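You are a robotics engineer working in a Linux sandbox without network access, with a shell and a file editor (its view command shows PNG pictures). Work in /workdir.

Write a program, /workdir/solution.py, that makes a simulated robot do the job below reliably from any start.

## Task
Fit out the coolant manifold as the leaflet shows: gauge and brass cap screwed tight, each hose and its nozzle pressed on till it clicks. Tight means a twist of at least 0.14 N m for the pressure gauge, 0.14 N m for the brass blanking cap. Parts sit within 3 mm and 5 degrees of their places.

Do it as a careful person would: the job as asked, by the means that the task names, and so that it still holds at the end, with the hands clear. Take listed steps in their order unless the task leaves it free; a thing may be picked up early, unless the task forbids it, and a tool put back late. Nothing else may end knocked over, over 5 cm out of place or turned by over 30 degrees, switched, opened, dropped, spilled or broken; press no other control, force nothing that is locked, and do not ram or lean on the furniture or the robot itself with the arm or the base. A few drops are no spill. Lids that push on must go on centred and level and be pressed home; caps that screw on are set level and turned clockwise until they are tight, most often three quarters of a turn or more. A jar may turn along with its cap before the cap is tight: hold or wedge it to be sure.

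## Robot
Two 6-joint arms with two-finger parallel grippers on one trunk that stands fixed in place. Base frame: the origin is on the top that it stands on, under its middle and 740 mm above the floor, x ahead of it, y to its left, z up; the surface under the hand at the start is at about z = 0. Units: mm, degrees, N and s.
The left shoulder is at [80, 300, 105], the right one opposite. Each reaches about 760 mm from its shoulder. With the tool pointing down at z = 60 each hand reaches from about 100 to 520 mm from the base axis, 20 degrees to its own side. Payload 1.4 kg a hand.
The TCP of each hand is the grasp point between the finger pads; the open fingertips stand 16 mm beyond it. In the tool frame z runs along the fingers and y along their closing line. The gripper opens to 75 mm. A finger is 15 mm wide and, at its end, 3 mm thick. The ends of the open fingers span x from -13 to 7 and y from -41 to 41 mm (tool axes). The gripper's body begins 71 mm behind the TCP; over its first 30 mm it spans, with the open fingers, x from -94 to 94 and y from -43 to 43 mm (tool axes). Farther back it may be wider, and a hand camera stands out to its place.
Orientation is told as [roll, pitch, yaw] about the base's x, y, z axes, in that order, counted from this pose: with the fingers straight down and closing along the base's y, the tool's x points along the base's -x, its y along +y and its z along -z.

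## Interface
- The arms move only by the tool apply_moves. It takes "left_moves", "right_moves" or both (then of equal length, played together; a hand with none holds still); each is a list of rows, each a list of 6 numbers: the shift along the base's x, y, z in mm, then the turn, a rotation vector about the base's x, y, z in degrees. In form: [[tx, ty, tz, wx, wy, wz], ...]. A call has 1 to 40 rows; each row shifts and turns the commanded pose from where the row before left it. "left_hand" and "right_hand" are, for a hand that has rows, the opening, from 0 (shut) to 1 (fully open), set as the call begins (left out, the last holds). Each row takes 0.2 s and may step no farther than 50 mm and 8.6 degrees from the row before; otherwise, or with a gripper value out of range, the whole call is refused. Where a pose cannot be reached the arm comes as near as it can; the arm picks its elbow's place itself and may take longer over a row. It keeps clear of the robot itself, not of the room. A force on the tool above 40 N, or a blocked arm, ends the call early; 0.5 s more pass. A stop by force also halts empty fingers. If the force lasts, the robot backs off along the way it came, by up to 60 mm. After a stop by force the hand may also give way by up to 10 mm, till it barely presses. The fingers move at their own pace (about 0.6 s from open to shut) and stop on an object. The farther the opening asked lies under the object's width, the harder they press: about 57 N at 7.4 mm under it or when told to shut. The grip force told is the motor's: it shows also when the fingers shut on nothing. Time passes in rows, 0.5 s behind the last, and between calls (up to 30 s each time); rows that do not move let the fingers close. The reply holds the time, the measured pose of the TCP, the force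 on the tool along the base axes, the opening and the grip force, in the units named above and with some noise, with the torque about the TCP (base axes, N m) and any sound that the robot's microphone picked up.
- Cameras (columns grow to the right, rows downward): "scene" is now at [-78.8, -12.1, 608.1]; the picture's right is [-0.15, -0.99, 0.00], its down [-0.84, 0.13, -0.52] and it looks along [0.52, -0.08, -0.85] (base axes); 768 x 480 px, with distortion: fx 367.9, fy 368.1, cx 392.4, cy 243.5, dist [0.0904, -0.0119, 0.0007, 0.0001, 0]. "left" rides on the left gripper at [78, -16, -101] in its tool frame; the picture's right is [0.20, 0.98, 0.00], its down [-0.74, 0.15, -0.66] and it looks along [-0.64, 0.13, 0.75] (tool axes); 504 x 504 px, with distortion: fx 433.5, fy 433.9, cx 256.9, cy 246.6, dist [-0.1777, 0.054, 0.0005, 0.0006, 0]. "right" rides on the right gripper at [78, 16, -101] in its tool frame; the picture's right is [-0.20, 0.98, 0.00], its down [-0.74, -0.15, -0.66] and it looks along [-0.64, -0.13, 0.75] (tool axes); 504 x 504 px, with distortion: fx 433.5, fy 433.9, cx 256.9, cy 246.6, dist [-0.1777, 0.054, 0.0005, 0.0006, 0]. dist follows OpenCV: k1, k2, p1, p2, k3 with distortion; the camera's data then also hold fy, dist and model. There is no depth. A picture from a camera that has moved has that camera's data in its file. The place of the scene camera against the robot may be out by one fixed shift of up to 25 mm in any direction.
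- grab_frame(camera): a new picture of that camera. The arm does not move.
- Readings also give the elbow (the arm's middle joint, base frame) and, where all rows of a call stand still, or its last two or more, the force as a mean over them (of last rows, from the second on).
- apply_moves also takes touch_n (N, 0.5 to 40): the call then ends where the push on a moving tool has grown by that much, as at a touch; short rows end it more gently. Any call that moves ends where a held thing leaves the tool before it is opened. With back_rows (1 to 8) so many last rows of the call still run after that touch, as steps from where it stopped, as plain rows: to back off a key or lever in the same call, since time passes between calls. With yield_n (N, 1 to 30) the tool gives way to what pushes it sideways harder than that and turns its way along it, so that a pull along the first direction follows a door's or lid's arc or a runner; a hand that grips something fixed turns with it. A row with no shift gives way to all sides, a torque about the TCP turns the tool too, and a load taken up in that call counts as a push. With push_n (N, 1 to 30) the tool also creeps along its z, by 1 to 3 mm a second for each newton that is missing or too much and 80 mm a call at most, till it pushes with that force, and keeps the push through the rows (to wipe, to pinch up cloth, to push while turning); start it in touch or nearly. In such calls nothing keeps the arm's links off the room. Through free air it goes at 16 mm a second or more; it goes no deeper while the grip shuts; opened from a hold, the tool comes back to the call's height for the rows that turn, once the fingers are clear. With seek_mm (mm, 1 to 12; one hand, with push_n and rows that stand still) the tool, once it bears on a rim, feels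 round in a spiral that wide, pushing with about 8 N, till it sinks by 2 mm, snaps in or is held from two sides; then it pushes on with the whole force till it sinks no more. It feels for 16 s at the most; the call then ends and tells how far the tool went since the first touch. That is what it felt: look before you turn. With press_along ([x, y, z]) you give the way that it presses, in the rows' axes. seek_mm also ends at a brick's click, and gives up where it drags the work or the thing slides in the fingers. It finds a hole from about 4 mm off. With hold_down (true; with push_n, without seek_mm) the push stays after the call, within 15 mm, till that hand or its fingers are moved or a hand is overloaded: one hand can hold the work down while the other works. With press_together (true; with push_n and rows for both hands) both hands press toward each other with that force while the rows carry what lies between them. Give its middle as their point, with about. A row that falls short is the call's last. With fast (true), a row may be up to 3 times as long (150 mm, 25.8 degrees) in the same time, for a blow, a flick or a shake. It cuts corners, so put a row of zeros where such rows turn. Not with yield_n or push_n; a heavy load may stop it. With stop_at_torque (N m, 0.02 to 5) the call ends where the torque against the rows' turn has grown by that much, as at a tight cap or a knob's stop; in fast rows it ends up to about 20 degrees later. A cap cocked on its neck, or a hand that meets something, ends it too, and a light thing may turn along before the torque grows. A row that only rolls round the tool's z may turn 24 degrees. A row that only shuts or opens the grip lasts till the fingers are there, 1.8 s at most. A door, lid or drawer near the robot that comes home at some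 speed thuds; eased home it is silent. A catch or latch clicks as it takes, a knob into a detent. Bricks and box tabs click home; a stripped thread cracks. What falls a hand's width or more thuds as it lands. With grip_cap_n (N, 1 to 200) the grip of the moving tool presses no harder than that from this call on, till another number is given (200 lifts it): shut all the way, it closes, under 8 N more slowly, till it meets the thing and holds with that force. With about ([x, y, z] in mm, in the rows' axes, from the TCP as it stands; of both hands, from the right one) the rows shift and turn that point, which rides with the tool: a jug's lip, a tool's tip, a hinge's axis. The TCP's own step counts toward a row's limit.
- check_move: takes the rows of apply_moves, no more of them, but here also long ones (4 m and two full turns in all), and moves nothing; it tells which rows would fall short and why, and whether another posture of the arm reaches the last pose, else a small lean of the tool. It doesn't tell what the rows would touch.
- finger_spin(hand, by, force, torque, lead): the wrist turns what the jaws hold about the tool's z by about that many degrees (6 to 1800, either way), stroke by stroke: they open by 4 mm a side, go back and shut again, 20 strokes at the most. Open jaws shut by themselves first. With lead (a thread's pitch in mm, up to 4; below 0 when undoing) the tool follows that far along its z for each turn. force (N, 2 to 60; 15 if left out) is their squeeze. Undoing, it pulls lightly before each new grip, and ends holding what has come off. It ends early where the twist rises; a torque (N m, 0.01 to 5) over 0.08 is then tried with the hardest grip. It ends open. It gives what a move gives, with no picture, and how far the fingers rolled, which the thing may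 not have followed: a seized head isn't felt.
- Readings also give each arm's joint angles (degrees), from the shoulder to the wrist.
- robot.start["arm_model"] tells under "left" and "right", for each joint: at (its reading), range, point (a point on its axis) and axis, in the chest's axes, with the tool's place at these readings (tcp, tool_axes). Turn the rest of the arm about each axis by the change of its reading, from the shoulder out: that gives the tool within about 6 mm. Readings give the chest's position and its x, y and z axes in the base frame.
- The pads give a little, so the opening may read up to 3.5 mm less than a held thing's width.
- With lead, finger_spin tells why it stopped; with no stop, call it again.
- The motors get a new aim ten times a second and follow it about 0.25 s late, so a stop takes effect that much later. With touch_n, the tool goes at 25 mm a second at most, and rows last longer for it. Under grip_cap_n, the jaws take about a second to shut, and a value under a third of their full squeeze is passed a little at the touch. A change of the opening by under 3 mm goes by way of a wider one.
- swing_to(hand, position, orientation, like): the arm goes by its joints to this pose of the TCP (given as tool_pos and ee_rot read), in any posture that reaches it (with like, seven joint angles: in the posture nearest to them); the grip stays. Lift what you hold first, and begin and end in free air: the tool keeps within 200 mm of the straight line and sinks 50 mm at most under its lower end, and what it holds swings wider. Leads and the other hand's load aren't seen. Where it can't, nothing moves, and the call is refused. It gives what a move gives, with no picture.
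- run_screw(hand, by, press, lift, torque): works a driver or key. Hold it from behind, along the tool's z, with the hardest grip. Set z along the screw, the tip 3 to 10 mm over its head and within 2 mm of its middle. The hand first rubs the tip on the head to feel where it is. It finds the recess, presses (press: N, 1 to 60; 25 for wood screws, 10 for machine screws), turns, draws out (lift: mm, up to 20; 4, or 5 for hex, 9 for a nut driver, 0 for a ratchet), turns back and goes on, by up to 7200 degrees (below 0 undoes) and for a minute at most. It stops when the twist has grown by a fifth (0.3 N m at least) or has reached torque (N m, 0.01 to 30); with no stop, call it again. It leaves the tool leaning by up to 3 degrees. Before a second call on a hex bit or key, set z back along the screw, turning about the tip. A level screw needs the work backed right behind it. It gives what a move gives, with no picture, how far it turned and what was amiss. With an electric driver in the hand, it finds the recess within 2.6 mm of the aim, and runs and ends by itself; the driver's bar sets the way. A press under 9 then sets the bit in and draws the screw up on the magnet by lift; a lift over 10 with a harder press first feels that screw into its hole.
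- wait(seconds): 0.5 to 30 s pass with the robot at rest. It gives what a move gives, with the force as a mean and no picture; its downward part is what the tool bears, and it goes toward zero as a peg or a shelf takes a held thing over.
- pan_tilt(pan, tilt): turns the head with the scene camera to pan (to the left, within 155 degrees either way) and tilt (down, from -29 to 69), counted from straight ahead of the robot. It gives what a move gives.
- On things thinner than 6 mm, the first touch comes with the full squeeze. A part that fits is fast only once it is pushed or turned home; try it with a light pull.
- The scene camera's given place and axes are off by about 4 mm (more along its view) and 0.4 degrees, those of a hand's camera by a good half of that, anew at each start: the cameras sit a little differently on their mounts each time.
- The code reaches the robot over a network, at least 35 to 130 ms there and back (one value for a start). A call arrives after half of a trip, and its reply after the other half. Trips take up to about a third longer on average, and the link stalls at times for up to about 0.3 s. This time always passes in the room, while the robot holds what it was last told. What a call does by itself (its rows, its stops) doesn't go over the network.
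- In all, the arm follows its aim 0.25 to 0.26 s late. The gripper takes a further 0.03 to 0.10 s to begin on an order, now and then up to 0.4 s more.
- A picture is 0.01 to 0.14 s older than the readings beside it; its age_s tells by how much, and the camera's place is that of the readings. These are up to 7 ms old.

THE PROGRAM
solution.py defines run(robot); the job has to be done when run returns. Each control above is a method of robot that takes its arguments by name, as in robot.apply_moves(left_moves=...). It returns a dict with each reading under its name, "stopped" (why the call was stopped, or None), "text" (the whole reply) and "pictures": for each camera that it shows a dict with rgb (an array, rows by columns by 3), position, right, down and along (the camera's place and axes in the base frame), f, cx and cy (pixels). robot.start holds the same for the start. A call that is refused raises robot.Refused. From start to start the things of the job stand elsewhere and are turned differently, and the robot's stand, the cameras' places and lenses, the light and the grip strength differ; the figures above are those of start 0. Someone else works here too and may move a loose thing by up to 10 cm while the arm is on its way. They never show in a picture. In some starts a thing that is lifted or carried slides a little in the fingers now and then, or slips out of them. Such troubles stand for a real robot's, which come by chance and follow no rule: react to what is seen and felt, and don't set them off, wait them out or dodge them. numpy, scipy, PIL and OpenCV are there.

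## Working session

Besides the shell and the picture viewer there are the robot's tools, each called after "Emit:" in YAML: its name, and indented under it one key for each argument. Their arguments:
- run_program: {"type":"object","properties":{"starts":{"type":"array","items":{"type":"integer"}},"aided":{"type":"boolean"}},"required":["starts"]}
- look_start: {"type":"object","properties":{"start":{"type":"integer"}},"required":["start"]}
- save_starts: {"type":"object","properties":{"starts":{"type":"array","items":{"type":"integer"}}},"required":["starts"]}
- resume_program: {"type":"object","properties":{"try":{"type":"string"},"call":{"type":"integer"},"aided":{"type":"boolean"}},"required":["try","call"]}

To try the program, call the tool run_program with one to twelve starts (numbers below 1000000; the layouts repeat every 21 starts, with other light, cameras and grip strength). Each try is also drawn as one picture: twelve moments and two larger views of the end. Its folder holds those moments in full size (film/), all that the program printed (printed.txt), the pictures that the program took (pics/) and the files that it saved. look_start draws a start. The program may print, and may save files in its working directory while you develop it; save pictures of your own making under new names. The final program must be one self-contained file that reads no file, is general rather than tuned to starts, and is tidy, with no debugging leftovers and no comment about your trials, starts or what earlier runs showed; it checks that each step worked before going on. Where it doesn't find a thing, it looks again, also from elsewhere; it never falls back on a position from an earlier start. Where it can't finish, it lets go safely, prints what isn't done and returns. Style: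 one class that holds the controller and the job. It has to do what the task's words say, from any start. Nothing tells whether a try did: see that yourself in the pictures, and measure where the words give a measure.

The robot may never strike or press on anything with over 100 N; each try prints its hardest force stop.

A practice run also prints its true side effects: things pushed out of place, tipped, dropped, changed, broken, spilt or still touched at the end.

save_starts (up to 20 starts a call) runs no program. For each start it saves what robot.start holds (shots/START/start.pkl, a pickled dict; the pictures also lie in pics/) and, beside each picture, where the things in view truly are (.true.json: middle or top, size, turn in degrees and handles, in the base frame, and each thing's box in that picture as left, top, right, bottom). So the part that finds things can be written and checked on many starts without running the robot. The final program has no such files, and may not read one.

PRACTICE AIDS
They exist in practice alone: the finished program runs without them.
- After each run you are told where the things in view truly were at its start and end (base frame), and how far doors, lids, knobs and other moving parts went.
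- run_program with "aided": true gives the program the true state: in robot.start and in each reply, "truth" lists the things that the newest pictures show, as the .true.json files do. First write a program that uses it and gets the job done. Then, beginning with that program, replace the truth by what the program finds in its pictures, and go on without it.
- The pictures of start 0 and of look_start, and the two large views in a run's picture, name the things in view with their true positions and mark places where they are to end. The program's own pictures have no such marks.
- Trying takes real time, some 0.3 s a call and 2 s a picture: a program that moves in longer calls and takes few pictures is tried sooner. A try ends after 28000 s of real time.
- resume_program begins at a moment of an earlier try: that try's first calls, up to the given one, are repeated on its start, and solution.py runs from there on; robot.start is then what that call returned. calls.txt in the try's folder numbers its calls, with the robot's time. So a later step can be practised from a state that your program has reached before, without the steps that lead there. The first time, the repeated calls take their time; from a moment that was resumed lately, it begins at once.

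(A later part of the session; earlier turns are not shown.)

```bash
cd /workdir; cat dev/src/k_job.py | tail -n +331
```

```text
            move = None if doubtful and has_fallen(thing) else self.removal(other, BARRED)
            if move:
                return move
        return self.sweep(thing)

    # ------------------------------------------------------------ handling

    def sight_again(self, arm, thing, near):
        """Looks at the part ahead of the fingers, and gives its pose as the arm's readings have it.

        Where the picture is not plain, it can only nudge what the earlier look has told.
        """
        view = self.hand_view(arm)
        self.veil_known(view, self.fitted + self.loose, thing)
        family = next(name for name, parts in FAMILIES.items() if any(part is thing.part for part in parts))
        evidence, again = evidence_for(view, family), Bag(**vars(thing))
        fit_resting(view, again, (14, 9, 6, 4, 3, 2))
        grade(view, evidence, again, 1)
        if clarity(again) < 1.3 and again.match < .8 and not near:
            allowed = length(floor_of(view, middle_of(thing)[2]) - middle_of(thing)) < 45
            found = find_parts(view, family, [thing.part], allowed, True)
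            again = max([again] + found, key=clarity)
        if clarity(again) < 1.25 or again.shown < .65:
            fit = fit_part(view, thing.part, thing.pose, (.6, .6, .2, .3, .3, .3), (6, 4, 3, 2))
            again.pose = fit.pose
            grade(view, evidence, again, 1)
            if again.shown > .15 and again.fill < 0 and fit.share < .5:
                raise Setback("it is not where it was")
        axis = again.pose[:3, 2]
        if axis @ thing.pose[:3, 2] < .85:
            thing.sure, thing.looks = False, thing.looks[-2:]
            raise Setback("it lies otherwise than it seemed")
        thing.pose = frame(swing(thing.pose[:3, 2], axis) @ thing.pose[:3, :3], again.pose[:3, 3])
        return inverse(view.drift) @ thing.pose

    def grasp(self, arm, thing, grips):
        """Closes the fingers on a part with the first of these grips that can be reached."""
        part = thing.part
        self.park(self.other(arm))
        self.act(arm, STILL[:1], opening_for(part))
        grip = grips[self.travel(arm, joints_for(arm, way_in(part, thing.pose, grips, lifted)))]
        self.failed_grips.append(thing.pose @ grip)
        for near, back in enumerate((16, 0)):
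            pose = thing.pose if self.is_fitted(part) else self.sight_again(arm, thing, near)
            goal = pose @ grip @ frame(position=-back * Z)
            if self.glide(arm, goal, 8, touch_n=9) and length((self.tool(arm) - goal)[:3, 3]) > 5:
                raise Setback("the fingers met something")
            self.settle(arm, goal, 1.3)
        self.act(arm, STILL[:1], 0)
        narrowest = 2 * np.interp(carry(grip, [PINCH])[0, 2] + 5, *part.profile.T[::-1])
        if not max(narrowest - 5, SHUT) < self.opening(arm) < 2 * part.radius + 2.5:
            raise Setback("the fingers did not close on it")
        self.failed_grips.pop()
        spread = 1.5, .7, 1.5, .5, .6 if thing.stands else 4, .5
        arm.held = Bag(part=part, pose=inverse(grip), spread=spread, clicked=False)

    def pick(self, arm, thing, grips):
        self.grasp(arm, thing, grips)
        self.forget(thing)
        goal = lifted(self.tool(arm))
        self.glide(arm, shifted(self.tool(arm), 15 * Z), 8)
        self.glide(arm, goal, 8, 2)
        self.check_hold(arm, self.hand_view(arm))

    def check_hold(self, arm, view):
        """Sees how the part sits between the fingers. It is taken to have sunk, or turned, only if that shows plainly."""
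        held, part = arm.held, arm.held.part
        if self.opening(arm) < SHUT:
            arm.held = None
            raise Setback("it slipped out of the fingers")
        own = Bag(**{**vars(view), "pose": true_mount(arm, arm.calibration), "depth": view.depth.copy()})
        alike = [moved(inverse(view.tool) @ other.pose, part_balls(other.part) + [0, 0, 0, 2])
                 for other in self.loose + self.fitted if other.sure and other.part.colour == part.colour]
        veil(own, np.vstack([hand_balls(arm, self.opening(arm)), *alike]))
        own.depth[(own.depth < FAR) | manifold_mask(view, SPIGOT_BLOCKS * (part.colour == "orange"))] = 0
        steady = fit_part(own, part, held.pose, held.spread, (7, 4, 3, 2, 2))
        fits = [steady, fit_part(own, part, steady.pose, (.8, .5, .8, .3, .4, .3), (7, 4, 3, 2, 2))]
        pinch = frame(position=PINCH)
        sunk = shifted(held.pose, np.outer([0, -4, -8, 4], view.tool[2, :3]))
        turned = nudged(pinch, SLIPS) @ inverse(pinch) @ held.pose
        for poses, spread in (sunk, (3, .8, 3, .3, .4, .3)), (turned, (4, 1, 4, 1, 6, 1)):
            fits.append(max((fit_part(own, part, pose, spread, (10, 6, 4, 3, 2, 2)) for pose in poses), key=coverage))
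        held.pose = next(fit.pose for fit in fits if 1.2 * coverage(fit) + 5 >= max(map(coverage, fits)))
        held.spread = np.full(6, .1)

    def bring(self, arm, poses):
        """Carries the held part over the first of these poses that can be reached, and gives that pose."""
        tools = poses @ inverse(arm.held.pose)
        return poses[self.travel(arm, joints_for(arm, np.stack([raised(tools), tools], 1)))]

    def line_up(self, arm, gap):
        """Brings the held part upright to this gap above what it goes on, by eye."""
        part = arm.held.part
        for attempt in range(4):
            view = self.hand_view(arm)
            self.check_hold(arm, view)
            seat = part.seat
            if part.base:
                base = next(thing for thing in self.fitted if thing.part is part.base)
                self.veil_known(view, self.fitted, base)
                fit = fit_part(view, base.part, base.pose, (2, 2, 1, .7, .7, .7))
                if fit.share > .6:
                    seat = carry(fit.pose, [part.seat - base.part.seat])[0]
            now = view.tool @ arm.held.pose
            wanted = aligned(now, Z, seat + (OVERLAP + gap) * Z)
            if length(step_between(now, wanted) * [1, 1, .4, .5, .5, .5]) < 1.3:
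                break
            goal = inverse(view.drift) @ wanted @ inverse(arm.held.pose)
            self.glide(arm, goal, 8)
            self.settle(arm, goal)
        return seat - (view.drift @ self.tool(arm) - self.tool(arm))[:3, 3]

    def foot(self, arm):
        return (self.tool(arm) @ arm.held.pose)[:3, 3]

    def ease(self, arm, axis=Z):
        """Takes the strain off the held part and puts its axis right, for the arm bends as it presses."""
        for _ in range(7):
            now, force = self.tool(arm) @ arm.held.pose, self.force(arm)
            if length(force) < 3 and angle_between(now[:3, 2], axis) < .8:
                break
            goal = aligned(now, axis, now[:3, 3] + .8 * force * (length(force) > 2)) @ inverse(arm.held.pose)
            self.glide(arm, goal, 8, 2)

    def let_go(self, arm, axis=Z):
        """Opens, and draws the fingers back the way they point."""
        part, grip = arm.held.part, inverse(arm.held.pose)
        self.ease(arm, axis)
        self.act(arm, STILL[:1], opening_for(part))
        arm.held = None
        self.glide(arm, self.tool(arm) @ frame(position=-standoff(part, grip) * Z), 8, 2)

    def set_down(self, arm, berth):
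        part = arm.held.part
        pose = self.bring(arm, best_first(*self.restings(arm, part, inverse(arm.held.pose), berth)))
        self.check_hold(arm, self.hand_view(arm))
        goal = aligned(self.tool(arm) @ arm.held.pose, pose[:3, 2], pose[:3, 3] + 7 * Z) @ inverse(arm.held.pose)
        if not self.glide(arm, goal, 8, touch_n=8):
            self.settle(arm, goal, 1.5)
        self.act(arm, STILL[:10], push_n=3, press_along=DOWN)
        lies = part.falls_to[int(angle_between(pose[:3, 2], Z))]
        self.loose.append(lying(part, pose) if lies else standing(part, self.foot(arm) * [1, 1, 0]))
        self.let_go(arm, pose[:3, 2])

    def relocate(self, move):
        self.pick(move.arm, move.thing, move.grips)
        self.set_down(move.arm, move.berth)

    def rake(self, move):
        arm = move.arm
        self.park(self.other(arm))
        self.act(arm, STILL[:1], 0)
        poses = move.poses[self.travel(arm, joints_for(arm, move.poses))]
        poses = inverse(self.hand_view(arm).drift) @ poses
        self.settle(arm, poses[0], 1.3)
        for pose in poses[2], poses[4]:
            self.glide(arm, pose, 8, touch_n=8)
        self.forget(move.thing)
        self.loose.append(move.pushed)
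        self.glide(arm, shifted(self.tool(arm), 45 * Z), 8, 2)

    def press_on(self, arm):
        part = arm.held.part
        poses, cost = self.seatings(arm, part, inverse(arm.held.pose)[None])
        self.bring(arm, best_first(poses, cost[0]))
        for attempt in range(4):
            self.line_up(arm, 3)
            self.act(arm, STILL[:15], push_n=15 + 2 * attempt, press_along=DOWN, **seeking(attempt))
            if not arm.held.clicked:
                self.ease(arm)
            if not arm.held.clicked:
                self.glide(arm, shifted(self.tool(arm), 12 * Z), 8, 2)
            if arm.held.clicked:
                return
        raise Setback("it does not click")

    def twist(self, arm, goal, angle, **options):
        """Turns the tool clockwise about the upright through the held part's seat, and sinks with the thread."""
        part = arm.held.part
        angles = np.linspace(0, angle, 2 + int(abs(angle) / 15))[1:]
        about = frame(position=part.seat)
        poses = about @ frame(turn(np.outer(-angles, Z)), np.outer(-angles * PITCH / 360, Z)) @ inverse(about) @ goal
        joints = joints_for(arm, np.concatenate([goal[None], poses]))
        return self.act(arm, self.rows_along(arm, joints[1:] - joints[0] + self.joints(arm)), **options)

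    def screw_on(self, arm):
        part = arm.held.part
        first, last = self.stroke(arm, part, inverse(arm.held.pose))
        first = min(first, last + 170)
        self.bring(arm, frame(turn(np.outer(np.arange(first, last + 20, -10), Z)), part.seat))
        for attempt in range(4):
            seat = self.line_up(arm, 2)
            self.act(arm, STILL[:12], push_n=5, press_along=DOWN, **seeking(attempt))
            if self.foot(arm)[2] < seat[2] + 6.2:
                break
            self.ease(arm)
            self.glide(arm, shifted(self.tool(arm), 10 * Z), 8, 2)
        else:
            raise Setback("it does not go on its nipple")
        grip, width, turned, slow = inverse(arm.held.pose), self.opening(arm), 0, 0

        def angle():
            """The part's turn on its seat, as the grip gives it, near the stroke."""
            now = (self.tool(arm) @ arm.held.pose)[:2, 0]
            return (np.degrees(np.arctan2(now[1], now[0])) - last + 90) % 360 + last - 90

        while turned < 1600:
            before = angle()
            if before < last + 4:
                self.ease(arm)
                self.act(arm, STILL[:1], opening_for(part))
                self.twist(arm, self.tool(arm), before - first)
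                height = max(4.5 - turned * PITCH / 360, 0)
                with suppress(Setback):
                    self.settle(arm, frame(turn(first * Z), seat + height * Z) @ grip, 1)
                self.act(arm, STILL[:1], 0)
                if abs(self.opening(arm) - width) > 3:
                    arm.held = None
                    raise Setback("it has come off its nipple")
                continue
            if slow:
                self.twist(arm, self.tool(arm), 3)
                self.act(arm, STILL[:2])
                torque = self.reading[arm.side + "_moment"][2]
                if torque > TIGHT and (turned > 500 or self.foot(arm)[2] < seat[2] + 2.5):
                    return
                if torque > TIGHT:
                    self.twist(arm, self.tool(arm), angle() - first, stop_at_torque=1)
                    raise Setback("it jams before it is down")
                slow = 6 if torque > .1 else slow - 1
            else:
                push = dict(push_n=4, press_along=DOWN) if turned < 60 else {}
                slow = 6 * bool(self.twist(arm, self.tool(arm), before - last, stop_at_torque=.14, **push))
            turned += max(before - angle(), 1)
        raise Setback("it does not get tight")

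    # ------------------------------------------------------------ checking the work

    def fills(self, view, thing, poses):
        """For each pose of a part on the manifold: the pixels with its colour, and all its pixels in sight."""
        self.veil_known(view, self.fitted + self.loose, thing)
        view.depth[view.depth > length(middle_of(thing) - view.pose[:3, 3])] = FAR
        shown = (view.depth == FAR).astype(np.float32)
        images = shown * view.maps[thing.part.colour], shown
        masks = [silhouette(view, thing.part, pose, 1) for pose in poses]
        return np.array([[(patch(image, corner, mask.shape) * mask.clip(0)).sum() for mask, corner in masks] for image in images])

    def presence(self, thing, views):
        """How fully a part's seat shows its colour, and the pose that explains that best.

        The first is nan where the pictures do not tell, as with brass on brass.
        """
        poses = frame(turn(LEANS if thing.part.base else LEANS[:1]), thing.part.seat)
        coloured, shown = sum(self.fills(view, thing, poses) for view in views)
        best = np.argmax(2 * coloured - shown)
        return coloured[best] / shown[best] if shown[best] > 200 and thing.part is not CAP else np.nan, poses[best]

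    def axis_of(self, thing, views):
        """A nozzle's axis. Each picture tells only how it leans across the line of sight."""
        normals = list(.15 * thing.pose[:3, :2].T)
        for view in views:
            self.fills(view, thing, [])
            fit = fit_part(view, thing.part, thing.pose, (2, 2, 2, 5, 5, 5))
            if fit.share > .6 and fit.good > 30:
                normals.append(unit(np.cross(thing.part.seat - view.pose[:3, 3], fit.pose[:3, 2])))
        normals = np.array(normals)
        return unit(np.r_[np.linalg.lstsq(normals[:, :2], -normals[:, 2], rcond=None)[0], 1])

    def review(self):
        """Looks at the work from three sides; notes which parts have come off and how the nozzles lean."""
        self.act(self.main, STILL[:1], 75)
        views = [self.look_at(115 * Z, towards=turn(angle * Z) @ X) for angle in (45, 0, -45)]
        for thing in list(self.fitted):
            share, thing.pose = self.presence(thing, views)
            if share < .35:
                self.fitted = [other for other in self.fitted if thing.part.name not in
                               (other.part.name, other.part.base and other.part.base.name)]
            elif thing.part.base:
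                thing.pose = frame(swing(Z, self.axis_of(thing, views)), thing.part.seat)
        return True

    def leaning(self):
        return [thing for thing in self.fitted if angle_between(thing.pose[:3, 2], Z) > 3]

    def straighten(self, thing):
        """Stands a nozzle upright on its ball, and presses it home again."""
        self.grasp(self.main, thing, self.takings(self.main, thing, (0, 66), thing.part.hold)[0])
        self.ease(self.main)
        self.act(self.main, STILL[:10], push_n=12, press_along=DOWN)
        self.let_go(self.main)
        thing.pose = seated(thing.part).pose

    # ------------------------------------------------------------ the whole job

    def fetch(self, part):
        """Finds a part and the grips that take it to its seat; first moves it, or what is in the way, if need be."""
        for tries_left in range(5, -1, -1):
            thing = self.locate(part)
            grips, cost = self.direct(thing)
            move = self.removal(thing, cost - 8) if cost > 15 and tries_left else None
            if not move and len(grips):
                return thing, grips
            move = move or tries_left and self.clearing(thing)
            if not move:
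                break
            if move.arm.sights:
                move.do(move)
            else:
                self.learn_arm(move.arm)
        raise Setback("no hand can get at it")

    def fit(self, part):
        """Takes a part from the bench to its seat, and sees that it stays there."""
        arm, thing = self.main, seated(part)
        self.pick(arm, *self.fetch(part))
        (self.screw_on if part.threaded else self.press_on)(arm)
        self.fitted.append(thing)
        self.let_go(arm)
        if not part.threaded and self.presence(thing, [self.hand_view(arm)])[0] < .25:
            self.fitted.pop()
            raise Setback("it did not stay on")

    def is_caught(self, arm):
        """Whether the held part is on its seat and does not come away with a light pull."""
        near = length(self.foot(arm) - arm.held.part.seat) < 15
        return self.is_fitted(arm.held.part) or near and self.glide(arm, raised(self.tool(arm)), 8, touch_n=12)

    def recover(self):
        """After a setback: nothing stays in the fingers, and they come clear."""
        for arm in self.arms:
            with suppress(*self.troubles):
                if arm.held and self.opening(arm) > SHUT and not self.is_caught(arm):
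                    for berth in self.berths(self.tool(arm)[:3, 3]):
                        with suppress(*self.troubles):
                            if arm.held and self.opening(arm) > SHUT:
                                self.set_down(arm, berth)
            held, arm.held = arm.held, None
            with suppress(*self.troubles):
                if self.tool(arm)[2, 3] < 200:
                    self.act(arm, STILL[:1], opening_for(held.part) if held else max(self.opening(arm), 30))
                    self.glide(arm, self.tool(arm) @ frame(position=-40 * Z), 8, 2)

    def attempt(self, step, *arguments):
        """Does a step; if it fails, says why and makes the hands ready to go on."""
        try:
            return step(*arguments)
        except self.troubles as trouble:
            print(f"Setback in {step.__name__}: {trouble}")
            self.recover()

    def assemble(self, tries):
        """Fits what is missing, in the leaflet's order. Hoses hem the arm in, so later parts are first put handy."""
        for index, part in enumerate(PARTS):
            if part is LONG_HOSE and not self.is_fitted(part):
                for later in PARTS[index + 1:]:
                    if not self.is_fitted(later):
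                        self.attempt(self.fetch, later) or self.attempt(self.fetch, later)
            for _ in range(tries):
                ready = not part.base or self.is_fitted(part.base)
                if ready and not self.is_fitted(part) and self.failed_searches.count(part.name) < 3:
                    self.attempt(self.fit, part)

    def work(self):
        if self.attempt(self.begin):
            for tries in (12, 3, 1, 0, 0):
                self.assemble(tries)
                for thing in self.leaning():
                    self.attempt(self.straighten, thing)
                if self.attempt(self.review) and len(self.fitted) == len(PARTS) and not self.leaning():
                    break
            for arm in self.arms:
                self.attempt(self.park, arm)
        faults = [part.name + " not fitted" for part in PARTS if not self.is_fitted(part)]
        faults += [thing.part.name + " not upright" for thing in self.leaning()]
        print("Not done: " + ", ".join(faults) if faults else "The manifold is fitted out.")


def run(robot):
    Job(robot).work()
```

```bash
cd /workdir; cat dev/src/e_body.py; ls runs 2>/dev/null | tail; ls
```

```text
# ---------------------------------------------------------------- solid shapes, as balls (x, y, z, radius)

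FINGER = [(14, -6, 3), (8, -12, 4), (0, -19, 5), (-9, -28, 6), (-19, -37, 8), (-30, -46, 12), (-42, -62, 18), (-54, -86, 22)]
FINGERTIP, PINCH = 15.5, np.array([-1.5, 0, 9])
TRUNK = np.array([[0, 0, 0, 48], [0, 0, 40, 40]] + [[10 - z / 4, 0, z, 25] for z in range(70, 640, 35)])


def ball_chain(start, end, radius, count):
    centres = start[..., None, :] + (end - start)[..., None, :] * np.linspace(0, 1, count)[:, None]
    return np.concatenate([centres, np.full(centres.shape[:-1] + (1,), radius)], -1)


def moved(pose, balls):
    centres = carry(pose, balls[..., :3])
    return np.concatenate([centres, np.broadcast_to(balls[..., 3:], centres.shape[:-1] + (1,))], -1)


def hand_balls(arm, opening):
    """The fingers at this opening, the gripper's body and the camera, in the tool's frame."""
    fingers = [(x, side * (opening + thick) / 2, z, thick / 2) for z, rear, thick in FINGER for side in (-1, 1)
               for x in np.linspace(rear + 1, 6.5 - thick / 2, 2 + int(-rear / max(thick, 8)))]
    plate = [(x, y, -75, 13) for x in np.linspace(-85, -5, 6) for y in (-26, -9, 9, 26)]
    motor = [(-44, 0, z, 31) for z in (-105, -135, -165)]
    lens = arm.mount[:3, 3] - 12 * arm.mount[:3, 2]
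    bracket = ball_chain(np.array([-10., 0, -118]), lens * [1, 1, 0] - 122 * Z, 13, 5)
    return np.vstack([fingers, plate, motor, bracket, np.r_[lens, 22]])


def part_balls(part):
    heights = np.linspace(6, part.height - 6, int(part.height / 10) + 1)
    rings = [(*(max(part.radius - 8.5, 0) * way + z * Z), 8) for z in heights for way in circle(6 if part.radius > 9 else 1)]
    return np.array(rings)


def link_balls(arm, joints):
    """Foot, upper arm, forearm, wrist and the motor that stands out from it, in the frame of the arm's root."""
    shoulder, elbow, wrist, swivel = np.moveaxis(forward(arm, joints)[1], -2, 0)
    across = turn(joints[..., :1] * Z) @ Y
    outward = np.cross(unit(swivel - wrist), across)
    return np.concatenate([ball_chain(0 * shoulder - 50 * Z, 0 * shoulder + 30 * Z, 48, 3),
                           ball_chain(shoulder, elbow, 42, 7), ball_chain(elbow, wrist, 42, 6),
                           ball_chain(wrist - 25 * across, wrist + 25 * across, 40, 2),
                           ball_chain(swivel, swivel + 80 * outward, 39, 3)], -2)


def ball_gap(some, others):
    apart = ((some[..., :3] ** 2).sum(-1)[..., None] + (others[..., :3] ** 2).sum(-1)[..., None, :]
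             - 2 * some[..., :3] @ np.swapaxes(others[..., :3], -1, -2))
    return (np.sqrt(abs(apart)) - some[..., 3:] - others[..., None, :, 3]).min((-1, -2))


def prism_gap(across, balls, height):
    """Gaps of balls to a prism that stands on z = 0, given their centres' level distance from it."""
    along = abs(balls[..., 2] - height / 2) - height / 2
    outside = np.hypot(np.maximum(across, 0), np.maximum(along, 0))
    return (outside + np.minimum(np.maximum(across, along), 0) - balls[..., 3]).min(-1)


def block_gap(balls, middle, half, height):
    over = abs(balls[..., :2] - middle) - half
    return prism_gap(np.minimum(over.max(-1), 0) + length(np.maximum(over, 0)), balls, height)


def own_gap(hand, links):
    """How far the hand is from where the robot will not bring it, by its arm's foot plate and upper arm."""
    upper = links[..., 3:10, :] * [1, 1, 1, 0] + np.outer([51, 36, 27, 18, 9, 0, 0], [0, 0, 0, 1])
    return np.minimum(ball_gap(hand, upper.astype(hand.dtype)), block_gap(hand + [0, 0, 64, 0], 0, (17, 85), 46) - 23)


def part_gap(balls, thing):
    """A thing that is only guessed at gets a wider berth, and a hose the height of the longest."""
    local = moved(inverse(thing.pose).astype(balls.dtype), balls)
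    part = LONG_HOSE if thing.part.colour == "blue" and thing.stands and not thing.sure else thing.part
    return prism_gap(length(local[..., :2]) - part.radius, local, part.height) - 8 * (not thing.sure)


# ---------------------------------------------------------------- the map of the bench

CELL = 4.
MAP_CORNER = np.array([-700., -800])
MAP_CELLS = np.stack(np.meshgrid(np.arange(300), np.arange(400)), -1) * CELL + MAP_CORNER
LOW, BULKY, FOREIGN, TALL = 10., 95., 110., 280.
WORKPLACE = 370.  # what stands farther from the manifold than this is most likely no part of the job


def distance_map(region):
    """Signed distance in mm from a region of the map."""
    outside, inside = (cv2.distanceTransform(side.astype(np.uint8), cv2.DIST_L2, 5) for side in (~region, region))
    return (np.clip(outside - inside, -200, 200) * CELL - np.where(region, -CELL, CELL) / 2).astype(np.float32)


def bulk_maps(covered, unseen):
    """Distance maps by height: whatever covers the bench is taken to be tall if it is wide or foreign."""
    inside = distance_map(distance_map(distance_map(covered) < 6) < -6)

    def wider_than(radius, spread):
        return distance_map(inside < -radius) < radius * spread

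    bulky, tall = (wider_than(radius, 1.4) & wider_than(32, 1.1) for radius in (41, 85))
    foreign = (inside < -6) & (length(MAP_CELLS) > WORKPLACE)
    return {BULKY: distance_map(bulky | unseen), FOREIGN: distance_map(foreign), TALL: distance_map(tall)}


def slant_map(bulky, paper):
    """How far the leaflet behind the manifold leans back for each mm of height; 0 where it is not in the way."""
    behind = MAP_CELLS[..., 0] > 0
    front = np.cumsum((bulky < 0) & behind, 1)
    rows = ndimage.median_filter((paper & (front > 0) & (front < 25)).sum(1), 15) > 10
    return (ndimage.uniform_filter1d(.5 * ndimage.minimum_filter1d(rows, 13), 9)[:, None] * behind).astype(np.float32)


def on_map(distances, points):
    return sample(distances, (points[..., :2] - MAP_CORNER) / CELL)
040_start77
040_start81
040_start84
040_start85
040_start86
040_start87
040_start88
040_start89
040_start90
040_start91
dev
pics
runs
shots
solution.py
start0
tmp
```

```bash
cd /workdir; ls runs/040_start68 | head -30; grep -n "" runs/040_start68/log.txt | sed -n 1,90p | cut -c1-220; cat dev/dbg.py
```

```text
calls.txt
film
film.png
log.txt
pics
printed.txt
solution.py
st1098.pkl
st117.pkl
st1198.pkl
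st1212.pkl
st1224.pkl
st139.pkl
st141.pkl
st21.pkl
st274.pkl
st276.pkl
st301.pkl
st303.pkl
st322.pkl
st324.pkl
st357.pkl
st392.pkl
st394.pkl
st425.pkl
st427.pkl
st509.pkl
st511.pkl
st558.pkl
st560.pkl
1:  1 l 14 {'left_hand': 0.67} t 3.4 p [345.2 300.9 437.7] F [ 0.3  1.  -2.4] M [0.0, -0.04, -0.03] o 50.0 0.0 
2:  2 r 14 {'right_hand': 0.67} t 6.8 p [ 342.  -299.2  439.4] F [1.3 0.5 1.7] M [-0.01, 0.06, -0.03] o 49.9 0.0 
3:3 scene 0
4:  5 r 19  t 11.4 p [-147.8   31.6  174.2] F [ 0.3 -0.9  1.2] M [0.02, -0.02, -0.01] o 49.9 0.0 
5:6 view 1 right placed [-9.3 25.5  5.5  5.1 -1.6 -0.9]
6:  8 r 16  t 15.5 p [-14.9  19.3 112.4] F [-0.8 -0.2  0.6] M [-0.02, 0.02, 0.03] o 49.9 0.0 
7:9 view 2 right placed [ 2.8 -5.9 -2.   1.3  0.1 -0.3]
8:  11 r 26  t 21.6 p [-10.7 -27.8 109.4] F [ 0.4  0.6 -0.3] M [-0.02, -0.04, -0.01] o 49.9 0.1 
9:12 view 3 right placed [ 0.3  0.4  0.8  0.1 -0.1  0.1]
10:  14 r 29  t 28.4 p [-50.4 -86.5 102.2] F [1.4 0.3 0.3] M [0.0, 0.0, 0.0] o 49.9 0.0 
11:15 view 4 right placed [ 0.5 -0.3 -0.6  0.2 -0.1  0.1]
12:  17 r 25  t 34.3 p [ 14.  -14.5 101.6] F [-0.1  0.3  0. ] M [0.04, -0.04, -0.01] o 49.9 0.0 
13:18 view 5 right placed [ 0.7 -0.2 -0.1 -0.2 -0.2 -0.1]
14:  20 r 40  t 43.2 p [  7.2  44.6 110.8] F [-0.   0.4  0.3] M [0.01, -0.04, -0.01] o 49.9 0.2 
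15:21 view 6 right placed [ 1.5 -0.6 -0.6 -0.2  0.3 -0.3]
16:==== LOCATE pressure gauge
17:STATE st21.pkl call 21
18:  23 r 30  t 50.0 p [ 35.  -79.7 454.5] F [0.2 0.4 0.1] M [-0.01, 0.01, -0.01] o 49.9 0.1 
19:24 scene 7
20:   found pres(-203,172|0.6) pres~52(-174,107|0.6) pres~180(-86,507|0.8) pres~180(-85,581|0.9) bras(-171,111|0.7) wide(84,-135|0.7) wide(56,33|0.7) shor(152,288|0.7) long(83,187|0.7) shor(38,186|0.8)
21:   loose pres~180(-85,581|0.9) pres~180(-86,507|0.8) shor(38,186|0.8) long(83,187|0.7) bras(-171,111|0.7) wide(84,-135|0.7) shor(152,288|0.7) wide(56,33|0.7) pres(-203,172|0.6) pres~52(-174,107|0.6)
22:  26 r 18  t 56.7 p [-204.2  107.5  114.3] F [-0.2 -0.2 -0.2] M [0.01, -0.02, 0.02] o 49.9 0.1 
23:27 view 8 right - 
24:   found PRES(-200,176|1.9) BRAS(-170,117|1.7)
25:   loose shor(38,186|0.8) long(83,187|0.7) wide(84,-135|0.7) shor(152,288|0.7) wide(56,33|0.7) PRES(-200,176|1.9) BRAS(-170,117|1.7)
26:  29 r 10  t 61.0 p [ 34.3 114.9 132. ] F [-0.3  0.2 -0.6] M [0.0, -0.01, -0.01] o 49.9 0.0 
27:30 view 9 right - 
28:   found NEED(70,108|1.9) shor(156,294|1.6) medi^(85,190|1.8) MEDI^(31,189|1.8)
29:   loose long(83,187|0.7) wide(84,-135|0.7) shor(152,288|0.7) wide(56,33|0.7) PRES(-200,176|1.9) BRAS(-170,117|1.7) NEED(70,108|1.9) MEDI^(31,189|1.8)
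30:  32 r 9  t 66.5 p [ 78.5 -21.7 113.8] F [-0.2 -0.2 -0.3] M [-0.01, 0.0, 0.02] o 49.9 0.0 
31:33 view 10 right placed [ 0.8  1.3 -0.3  0.1  0.1  0. ]
32:   found BRAS(-171,113|1.7) WIDE(58,33|1.6) NEED(69,107|1.7) MEDI^(30,188|1.7)
33:   loose long(83,187|0.7) wide(84,-135|0.7) shor(152,288|0.7) PRES(-200,176|1.9) MEDI^(30,188|1.7) BRAS(-171,113|1.7) NEED(69,107|1.7) WIDE(58,33|1.6)
34:DIRECT PRES(-200,176|1.9) 14 cost 1.1 lean 0 h 26 0.7s
35:  34 r 1 {'right_hand': 0.77} t 70.3 p [ 77.8 -21.3 113.1] F [ 0.8 -1.1  0.2] M [-0.02, 0.04, -0.01] o 57.9 0.0 
36:  36 r 25  t 76.1 p [-202.3  171.1   68.6] F [-0.1  0.1 -0.2] M [-0.03, 0.03, 0.01] o 57.9 0.0 
37:37 view 11 right - 
38:   grades share 1.00 match 0.89 shown 1.00 fill 0.98 |
39:   again [-0.9  1.4  0.5  0.4  0.4  0. ] [-200.9  177.5    1.8]
40:  38 r 3 {'touch_n': 9} t 77.5 p [-201.5  179.4   52.9] F [-0.   0.7  0.4] M [-0.02, 0.09, 0.0] o 57.9 0.0 
41:  39 r 1  t 78.3 p [-201.2  178.5   52.2] F [-0.3  1.3 -0.3] M [-0.03, -0.01, 0.0] o 57.9 0.1 
42:40 view 12 right - 
43:   grades share 1.00 match 0.92 shown 1.00 fill 0.98 |
44:   again [ 0.5  0.4  0.2  0.3  0.3 -0. ] [-200.4  177.9    1.9]
45:  41 r 2 {'touch_n': 9} t 79.6 p [-199.9  176.6   38.3] F [-0.3 -0.  -0.2] M [0.0, -0.02, -0.01] o 57.9 0.1 
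46:  42 r 1  t 80.3 p [-200.7  177.    35.1] F [ 0.5 -0.8 -1.1] M [-0.01, 0.01, -0.01] o 57.9 0.1 
47:  43 r 1  t 81.1 p [-201.   178.    35.7] F [-0.8 -0.5 -1.3] M [0.02, -0.01, 0.01] o 57.9 0.1 
48:  44 r 1 {'right_hand': 0.0} t 82.5 p [-201.8  179.    36. ] F [ 0.3 -0.7 -0.4] M [-0.03, 0.05, 0.01] o 38.5 50.2 
49:   grasped lean 0 h 26
50:  45 r 2  t 83.5 p [-201.5  177.9   50.1] up [ 1.  -0.4] F [-0.4 -0.5 -0.8] M [-0.02, 0.01, -0.03] o 38.5 49.9 
51:  46 r 6  t 85.3 p [-201.8  179.2   73.9] up [ 0.9 -0.9] F [ 0.  -0.2 -1.7] M [0.0, -0.02, 0.0] o 38.5 50.0 
52:47 view 13 right - 
53:   hold 49 1.00 48 49 48 [ 0.7 -0.9  0.3] [ 0.3 -0.6  0.1] foot [-200.9  180.2   39.2] ('true', [89.0, -44.0, 54.0], 0, 144.0)
54:   stroke (np.float64(540.0), np.float64(310.0))
55:  49 r 33  t 93.7 p [ -1.7 101.1 107.1] up [0.7 0.1] F [-0.3 -0.6 -1.2] M [0.02, 0.03, -0.05] o 38.5 50.3 
56:50 view 14 right - 
57:   hold 49 1.00 49 49 48 [ 0.8 -0.5  0.6] [0. 0. 0.] foot [ -2.5 102.8  72.7] ('true', [287.0, -117.0, 89.0], 1, -96.0)
58:  51 r 4  t 95.2 p [  1.8 100.1  79.8] up [-0.1 -0.2] F [ 1.2  1.3 -0.3] M [-0.02, 0.02, -0.01] o 38.5 50.1 
59:  52 r 1  t 96.0 p [-0.3 97.2 76.1] up [0.3 0.1] F [-0.4  0.4 -0.3] M [0.01, 0.02, -0.03] o 38.5 50.5 
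60:  53 r 1  t 96.7 p [ 0.2 96.8 77.6] up [-0.2  0.4] F [-0.3 -0.2 -0.5] M [0.04, 0.03, 0.02] o 38.5 50.4 
61:  54 r 1  t 97.5 p [ 1.5 98.  81. ] up [-0.3  0.1] F [-0.7 -0.4 -2.2] M [-0.02, 0.0, -0.03] o 38.5 50.2 
62:  55 r 1  t 98.2 p [ 1.  98.3 79.7] up [-0.3  0.1] F [ 0.8  0.5 -0.8] M [-0.01, 0.04, 0.01] o 38.5 49.5 
63:56 view 15 right - 
64:   hold 49 1.00 49 49 48 [ 0.8 -0.5  0.7] [0. 0. 0.] foot [  0.9 100.   45.2] ('true', [290.0, -121.0, 62.0], 0, -96.0)
65:  57 r 12 {'push_n': 5, 'press_along': [0, 0, -1]} t 101.3 p [ 1.3 99.5 72.9] up [-0.5 -0.4] F [2.5 1.9 5.7] M [-0.01, 0.82, -0.06] o 38.5 49.7 
66:  58 r 25 {'stop_at_torque': 0.14, 'push_n': 4, 'press_along': [0, 0, -1]} t 109.3 p [  0.5 101.9  72. ] up [-0.3 -0.7] F [2.  2.2 5.2] M [-0.37, 0.15, 0.04] o 38.5 49.9 
67:  59 r 3  t 110.5 p [ -0.1 102.2  72.4] up [ 0.1 -0.1] F [-1.6 -2.8  0.3] M [0.3, -0.54, 0.0] o 38.5 50.1 
68:  60 r 3  t 111.6 p [  0.5 101.4  72. ] up [ 0.1 -0.1] F [-0.1 -0.5  0. ] M [0.12, -0.3, -0.01] o 38.5 49.6 
69:  61 r 1 {'right_hand': 0.77} t 112.8 p [  0.1 101.5  72. ] up [ 0.1 -0.1] F [ 0.5  0.2 -0.1] M [0.03, -0.01, 0.03] o 57.5 0.2 
70:  62 r 25  t 118.3 p [-1.7 95.4 71.4] up [-0.4 -0.3] F [ 0.2  0.8 -0.4] M [-0.02, -0.01, -0.03] o 57.5 0.0 
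71:  63 r 1  t 119.1 p [ 0.3 97.7 73.8] up [-0.6 -0.4] F [-0.6 -0.4 -0.2] M [-0.02, -0.02, -0.02] o 57.5 0.1 
72:  64 r 1  t 119.8 p [ 0.3 98.4 71.5] up [0.2 0.1] F [-0.7 -0.8  0.5] M [-0.04, 0.0, 0.03] o 57.5 0.0 
73:  65 r 1 {'right_hand': 0.0} t 121.3 p [ 0.6 99.  71.4] up [0.1 0.1] F [ 1.2 -0.4  0.1] M [0.05, 0.08, -0.01] o 39.1 49.7 
74:  66 r 25 {'stop_at_torque': 0.14} t 128.1 p [  0.1 103.1  70.5] up [-0.3 -0.2] F [3.1 2.5 2. ] M [-0.37, 0.45, 0.05] o 39.1 49.2 
75:  67 r 3  t 129.2 p [ -0.2 103.2  70.7] up [ 0.  -0.1] F [-2.8 -1.3  0.1] M [0.35, -0.64, -0.03] o 39.1 50.8 
76:  68 r 3  t 130.4 p [ -0.3 103.3  70.6] up [-0.1 -0.1] F [ 0.1 -1.2  1.1] M [0.18, -0.33, -0.04] o 39.1 49.4 
77:  69 r 1 {'right_hand': 0.77} t 131.3 p [ -0.2 103.3  70.8] up [-0.1 -0.1] F [-0.6  0.3 -0.2] M [0.02, -0.05, -0.02] o 57.7 0.0 
78:  70 r 25  t 136.9 p [-0.9 97.2 72.6] up [0.2 0. ] F [0.2 0.5 0. ] M [-0.03, 0.0, 0.03] o 57.7 0.0 
79:  71 r 1  t 137.7 p [-0.6 96.8 71.7] up [ 0.1 -0.2] F [1.1 0.7 0.5] M [-0.01, 0.03, 0.01] o 57.7 0.0 
80:  72 r 1  t 138.4 p [-0.5 97.4 72.5] up [-0.2  0.1] F [ 0.3 -1.  -0.2] M [0.03, -0.02, 0.01] o 57.7 0.1 
81:  73 r 1  t 139.2 p [ 0.9 98.2 71.8] up [-0.1  0.1] F [ 0.6 -0.3 -0.8] M [0.0, 0.03, 0.02] o 57.7 0.1 
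82:  74 r 1 {'right_hand': 0.0} t 140.6 p [ 1.1 97.7 71.8] up [-0.1  0.2] F [-2.4 -1.   0.1] M [0.16, -0.77, 0.05] o 38.4 49.1 
83:  75 r 25 {'stop_at_torque': 0.14} t 148.2 p [  0.1 104.3  71.3] up [0.2 0. ] F [ 2.2 -0.9  0.3] M [0.0, 0.14, 0.08] o 38.4 49.5 
84:  76 r 1 {'right_hand': 0.77} t 149.2 p [ -0.2 104.2  71.2] up [0.4 0.1] F [ 0.1 -0.8 -0.1] M [0.0, 0.02, 0.02] o 57.7 0.0 
85:  77 r 25  t 154.7 p [ 0.2 95.5 71. ] up [0.  0.2] F [ 0.5  0.4 -0.6] M [0.01, -0.02, -0.03] o 57.7 0.0 
86:  78 r 1  t 155.5 p [-0.9 98.  70.9] up [-0.2  0.1] F [-0.4  0.7 -0.4] M [-0.02, 0.0, -0.05] o 57.7 0.0 
87:  79 r 1  t 156.3 p [-0.6 98.9 71.3] up [ 0.1 -0.1] F [-2.3 -1.8 -1.2] M [0.02, -0.04, 0.01] o 57.7 0.1 
88:  80 r 1 {'right_hand': 0.0} t 157.8 p [ 0.8 99.3 71.7] up [-0.1 -0.3] F [0.4 0.7 1.7] M [-0.12, 0.26, -0.02] o 38.8 49.8 
89:  81 r 25 {'stop_at_torque': 0.14} t 166.5 p [  0.4 102.6  71. ] up [-0.3  0.2] F [2.9 1.6 1.9] M [-0.35, 0.43, 0.07] o 38.8 50.2 
90:  82 r 3  t 167.7 p [  0.7 101.6  71. ] up [0.  0.3] F [-1.4 -1.1 -0.9] M [0.15, -0.26, 0.02] o 38.8 50.0 
import pickle,sys,time,os,traceback,zlib
import sol
from sol import *
np.set_printoptions(precision=1,suppress=True,linewidth=220)
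class Spy:
    def __init__(s,robot):
        s.r=robot; s.start=robot.start; s.Refused=robot.Refused; s.n=0; s.truth={}; s.job=None; s.f=open('log.txt','w'); s.note(robot.start); s.t0=time.time()
    def note(s,r):
        for t in r.get('truth',[]): s.truth[t['name']]=t
    def log(s,*a): print(*a,file=s.f,flush=True)
    def __getattr__(s,name):
        def call(**k):
            r=getattr(s.r,name)(**k); s.n+=1; s.note(r)
            if name=='apply_moves' and r['stopped'] and 'torque' not in r['stopped']: s.log('STOPPED',r['stopped'][:160])
            if name=='grab_frame': s.picture=r['pictures'][k['camera']]; s.seen=r.get('truth',[])
            elif name=='check_move':
                if 'short' in r['text']: s.log(s.n,'check',r['text'][:200].replace('\n',' '))
            elif name=='apply_moves':
                a=s.job.arms['right_moves' in k]; side=a.side; s.job.reading=r; T=s.job.tool(a)
                extra=[l for l in r['text'].split('\n') if not l.startswith(('left_','right_','chest','time_s','head')) and 'joints allow' not in l and l]
                opts={x:(np.round(y,2).tolist()) for x,y in k.items() if 'moves' not in x}
                s.log(' ',s.n,side[0],len(k[side+'_moves']),opts or '','t',r['time_s'],'p',T[:3,3],*(('up',np.degrees((T@a.held.pose)[:2,2])) if a.held else ()),'F',s.job.force(a),'M',r[side+'_moment'],'o',r[side+'_opening'],r[side+'_gripper_force'],[e[:70] for e in extra] or '')
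            return r
        return call
FIT_PART=sol.fit_part; GRADE=sol.grade
def brief(t):
    m=middle_of(t); return f"{t.part.name[:4].upper() if t.sure else t.part.name[:4]}{'' if t.stands and t.pose[2,2]>0 else '~%d'%angle_between(t.pose[:3,2],Z)}{'^' if t.stands and m[2]-t.part.height/2>7 else ''}({m[0]:.0f},{m[1]:.0f}|{t.score:.1f})"
def gr(g): return 'lean %.0f h %.0f'%(angle_between(g[:3,2],-Z)*np.sign(-g[2,0]),carry(g,[PINCH])[0,2])
class DebugJob(Job):
    def __init__(s,robot):
        s.spy=Spy(robot); s.spy.job=s; super().__init__(s.spy); s.views=[]; s.log=s.spy.log; s.mode=None; sol.fit_part=s.spy_fit; sol.grade=s.spy_grade; s.grades=[]
    def spy_grade(s,view,ev,t,scale):
        r=GRADE(view,ev,t,scale)
        if s.mode=='again' and scale==1: s.grades.append('share %.2f match %.2f shown %.2f fill %.2f |'%(t.share,t.match,t.shown,t.fill))
        return r
    def keep(s,v,kind,**k):
        p=dict(s.spy.picture); p['rgb']=cv2.imencode('.jpg',p['rgb'],[1,98,cv2.IMWRITE_JPEG_SAMPLING_FACTOR,cv2.IMWRITE_JPEG_SAMPLING_FACTOR_444])[1]
        s.views.append(dict(p=p,pose=v.pose,robot=v.robot,kind=kind,n=s.spy.n,truth=s.spy.seen,alltruth=dict(s.spy.truth),toworld=s.toworld(s.main),view=v.__dict__.setdefault('notes',[]),**k))
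    def toworld(s,arm): return shifted(arm.stand,arm.calibration[FOOT])@inverse(arm.root)
    def scene_view(s):
        v=super().scene_view()
        if v: s.keep(v,'scene'); s.log(s.spy.n,'scene',len(s.views)-1)
        return v
    def hand_view(s,arm):
        c=arm.calibration.copy(); v=super().hand_view(arm)
        q=s.joints(arm); pred=true_tool(arm,q,c)@true_mount(arm,c)
        s.log(s.spy.n,'view',len(s.views),arm.side,'placed' if v.placed else '-',step_between(pred,v.pose) if v.placed else '')
        s.keep(v,arm.side,tool=v.tool,opening=s.opening(arm),q=q,placed=v.placed,tag=getattr(s,'tag',None)); return v
    def note(s,found):
        super().note(found); s.log('   found',' '.join(brief(t) for t in found)); s.log('   loose',' '.join(brief(t) for t in s.loose))
    def locate(s,part):
        s.log('==== LOCATE',part.name); s.state(f'st{s.spy.n}.pkl'); return super().locate(part)
    def direct(s,thing):
        t0=time.time(); r=super().direct(thing)
        s.log('DIRECT' if any(thing is t for t in s.loose) else '   spot',brief(thing),len(r[0]),'cost %.1f'%r[1],gr(r[0][0]) if len(r[0]) else '','%.1fs'%(time.time()-t0)); return r
    def removal(s,thing,limit):
        t0=time.time(); r=super().removal(thing,limit)
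        s.log('REMOVAL',brief(thing),*((r.arm.side,len(r.grips),gr(r.grips[0]),'to',r.berth.spot,'cost %.0f detour %.0f'%(r.cost,r.berth.detour)) if r else ('none',)),'%.1fs'%(time.time()-t0)); return r
    def sweep(s,thing):
        t0=time.time(); r=super().sweep(thing)
        s.log('REMOVAL sweep',brief(thing),*((r.arm.side,len(r.poses),'to',middle_of(r.pushed)) if r else ('none',)),'%.1fs'%(time.time()-t0)); return r
    def grasp(s,arm,thing,grips):
        super().grasp(arm,thing,grips); s.log('   grasped',gr(inverse(arm.held.pose)))
    def set_down(s,arm,spot):
        p=arm.held.part; super().set_down(arm,spot); s.log('SET DOWN',brief(s.loose[-1]))
    def stroke(s,*a):
        r=super().stroke(*a); s.main.held and s.log('   stroke',r); return r
    def check_hold(s,arm,view):
        before=arm.held.pose; s.mode='hand'; s.fits=[]
        try: super().check_hold(arm,view)
        finally: s.mode=None
        f,own=next(x for x in s.fits if x[0].pose is arm.held.pose); eye=carry(inverse(f.pose),[own.pose[:3,3]])[0]; b=max(s.fits[6:],key=lambda x:coverage(x[0]))[0]; c=max(s.fits[2:6],key=lambda x:coverage(x[0]))[0]
        view.notes.append((project(own,carry(f.pose,part_edges(arm.held.part,eye)[0][3][:,:3])),f.hits))
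        s.log('   hold' if f is s.fits[0][0] else '   EASED' if f is s.fits[1][0] else '   SLID' if f is c else '   SLID-TURNED',coverage(s.fits[0][0]),'%.2f'%s.fits[0][0].share,coverage(s.fits[1][0]),coverage(c),coverage(b),step_between(before,b.pose)[[0,2,4]],step_between(before,arm.held.pose)[[0,2,4]],'foot',(view.tool@arm.held.pose)[:3,3],s.truly(arm.held.part))
    def truly(s,part):
        t=s.spy.truth.get(NAMES[part.name]); return ('true',t['centre'],t['tilt'],t['yaw']) if t else ''
    def sight_again(s,arm,thing,near):
        before=thing.pose; s.mode='again'
        s.grades=[]
        try: r=super().sight_again(arm,thing,near)
        finally: s.mode=None; s.log('   grades',*[s.grades[i] for i in sorted({0,len(s.grades)-1})])
        s.log('   again',step_between(before,thing.pose),thing.pose[:3,3]); return r
    def line_up(s,*a):
        s.mode='base'; r=super().line_up(*a); s.mode=None; return r
    def presence(s,thing,views):
        r=super().presence(thing,views); s.log('PRESENT' if not r[0]<.5 else 'GONE',thing.part.name,len(views),'%.2f'%r[0],np.degrees(r[1][:2,2]),s.truly(thing.part)); return r
    def axis_of(s,thing,views):
        s.mode='axis'; s.fits=[]; r=super().axis_of(thing,views); s.mode=None
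        for f,v in s.fits:
            s.log('   axisfit',f.good,'%.2f'%f.share,f.pose[:3,3]-thing.part.seat,np.degrees(f.pose[:2,2]))
            v.notes.append((project(v,carry(f.pose,part_edges(thing.part,carry(inverse(f.pose),[v.pose[:3,3]])[0])[0][3][:,:3])),f.hits))
        s.log('AXIS',thing.part.name,np.degrees(r[:2]),s.truly(thing.part)); return r
    def screw_on(s,arm):
        s.turned=0; super().screw_on(arm); s.log('TIGHT turned',round(s.turned),'foot',s.foot(arm),s.reading[arm.side+'_moment'])
    def twist(s,arm,goal,angle,**k):
        a=s.tool(arm); r=super().twist(arm,goal,angle,**k)
        if angle>0: s.turned+=(-step_between(a,s.tool(arm))[5]+90)%360-90
        return r
    def recover(s):
        e=sys.exc_info()[1]; s.log('SETBACK',repr(e) if isinstance(e,Setback) else traceback.format_exc()); s.state(f'st{s.spy.n}.pkl'); super().recover()
    def spy_fit(s,view,part,pose,*a,**k):
        f=FIT_PART(view,part,pose,*a,**k)
        if s.mode in('hand','axis'): s.fits.append((f,view))
        elif s.mode or s.main.held:
            eye=carry(inverse(f.pose),[view.pose[:3,3]])[0]
            view.notes.append((project(view,carry(f.pose,part_edges(part,eye)[0][3][:,:3])),f.hits))
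            if s.mode!='again': s.log('   fit',s.mode,part.name[:5],f.good,'%.2f'%f.share,step_between(pose,f.pose))
        return f
    def save(s):
        pickle.dump(s.views,open('views.pkl','wb')); s.log('real time',round(time.time()-s.spy.t0),'cpu',round(time.process_time()),'MB',__import__('resource').getrusage(0).ru_maxrss//1024)
    def state(s,name):
        d={k:v for k,v in s.__dict__.items() if k not in('spy','robot','views','log','reading','troubles','fits','begin')}
        pickle.dump(d,open(name,'wb')); s.log('STATE',name,'call',s.spy.n)
    def restore(s,name):
        s.__dict__.update(pickle.load(open(name,'rb')))
        s.__dict__.pop('begin',None); isinstance(s.__dict__.get('leaning'),list) and s.__dict__.pop('leaning')
        for t in s.loose: t.__dict__.setdefault('sight',-Z)
        for t in s.loose+s.fitted+[a.held for a in s.arms if a.held]: t.part=FALLEN_GAUGE if t.part.name==GAUGE.name and t.pose[2,2]<.9 and any(t is x for x in s.loose) else next(p for p in PARTS if p.name==t.part.name)
def load(run):
    import glob
    V=pickle.load(open((glob.glob(f'/workdir/runs/{run}/views.pkl')+glob.glob(f'/workdir/runs/{run}*/views.pkl'))[0],'rb'))
    return V
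def view_of(d):
    p=dict(d['p']); p['rgb']=cv2.imdecode(p['rgb'],1); v=make_view(p,d['pose']); v.robot=d['robot']; return v
def image(v,flip=False):
    im=(np.clip(v.rgb/220,0,1)**.8*255).astype(np.uint8)[...,::-1].copy(); return im[::-1,::-1].copy() if flip else im
NAMES={p.name:n for p,n in zip(PARTS,["pressure gauge","brass blanking cap","long coolant hose","medium coolant hose","short coolant hose","needle nozzle","shower nozzle","wide nozzle"])}

DATA=[f'020_start{i}' for i in range(1,11)]+[f'021_start{i}' for i in range(11,21) if i!=14]
def crop(v,point,half,size,flip=False):
    c=project(v,np.array([point],float))[0]; h=half*v.lens[0,0]/length(v.pose[:3,3]-point); k=size/2/h*(-1 if flip else 1)
    A=np.array([[k,0,size/2-k*c[0]],[0,k,size/2-k*c[1]]]); return cv2.warpAffine(image(v),A,(size,size),flags=cv2.INTER_CUBIC),A

def debug_run(robot,state=None,then=None):
    j=DebugJob(robot)
    try:
        if state: j.restore(state); j.begin=lambda:True
        (then or DebugJob.work)(j)
    except Exception: j.log(traceback.format_exc()); print(traceback.format_exc()[-600:])
    j.save()

def offline(run,state):
    """A job as it stood at a state of a run, both arms parked, on a kinematic stand-in."""
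    from fake import Fake
    k=int(run.split('start')[1])%21; j=DebugJob(Fake(k)); j.log=j.spy.log=lambda *a:print(*a)
    for a in j.arms:
        T=a.root@forward(a,PARKED)[0]; j.spy.r.r[a.side+'_tool_pos']=T[:3,3]; j.spy.r.r[a.side+'_ee_rot']=Rotation.from_matrix(T[:3,:3]@TOOL_DOWN).as_euler('xyz',degrees=True)
    j.reading=j.spy.r.r; j.restore(f'/workdir/runs/{run}/{state}.pkl'); j.state=lambda n:None
    if j.slant is None:
        from det import job_for
        V=load(run); m=job_for(V)
        for d in V:
            if d['kind']=='scene' and d['n']<=int(state[2:]): m.map_bench(view_of(d))
        j.clutter.update({h:m.clutter[h] for h in (BULKY,TALL,FOREIGN)}); j.slant=m.slant
    return j
```

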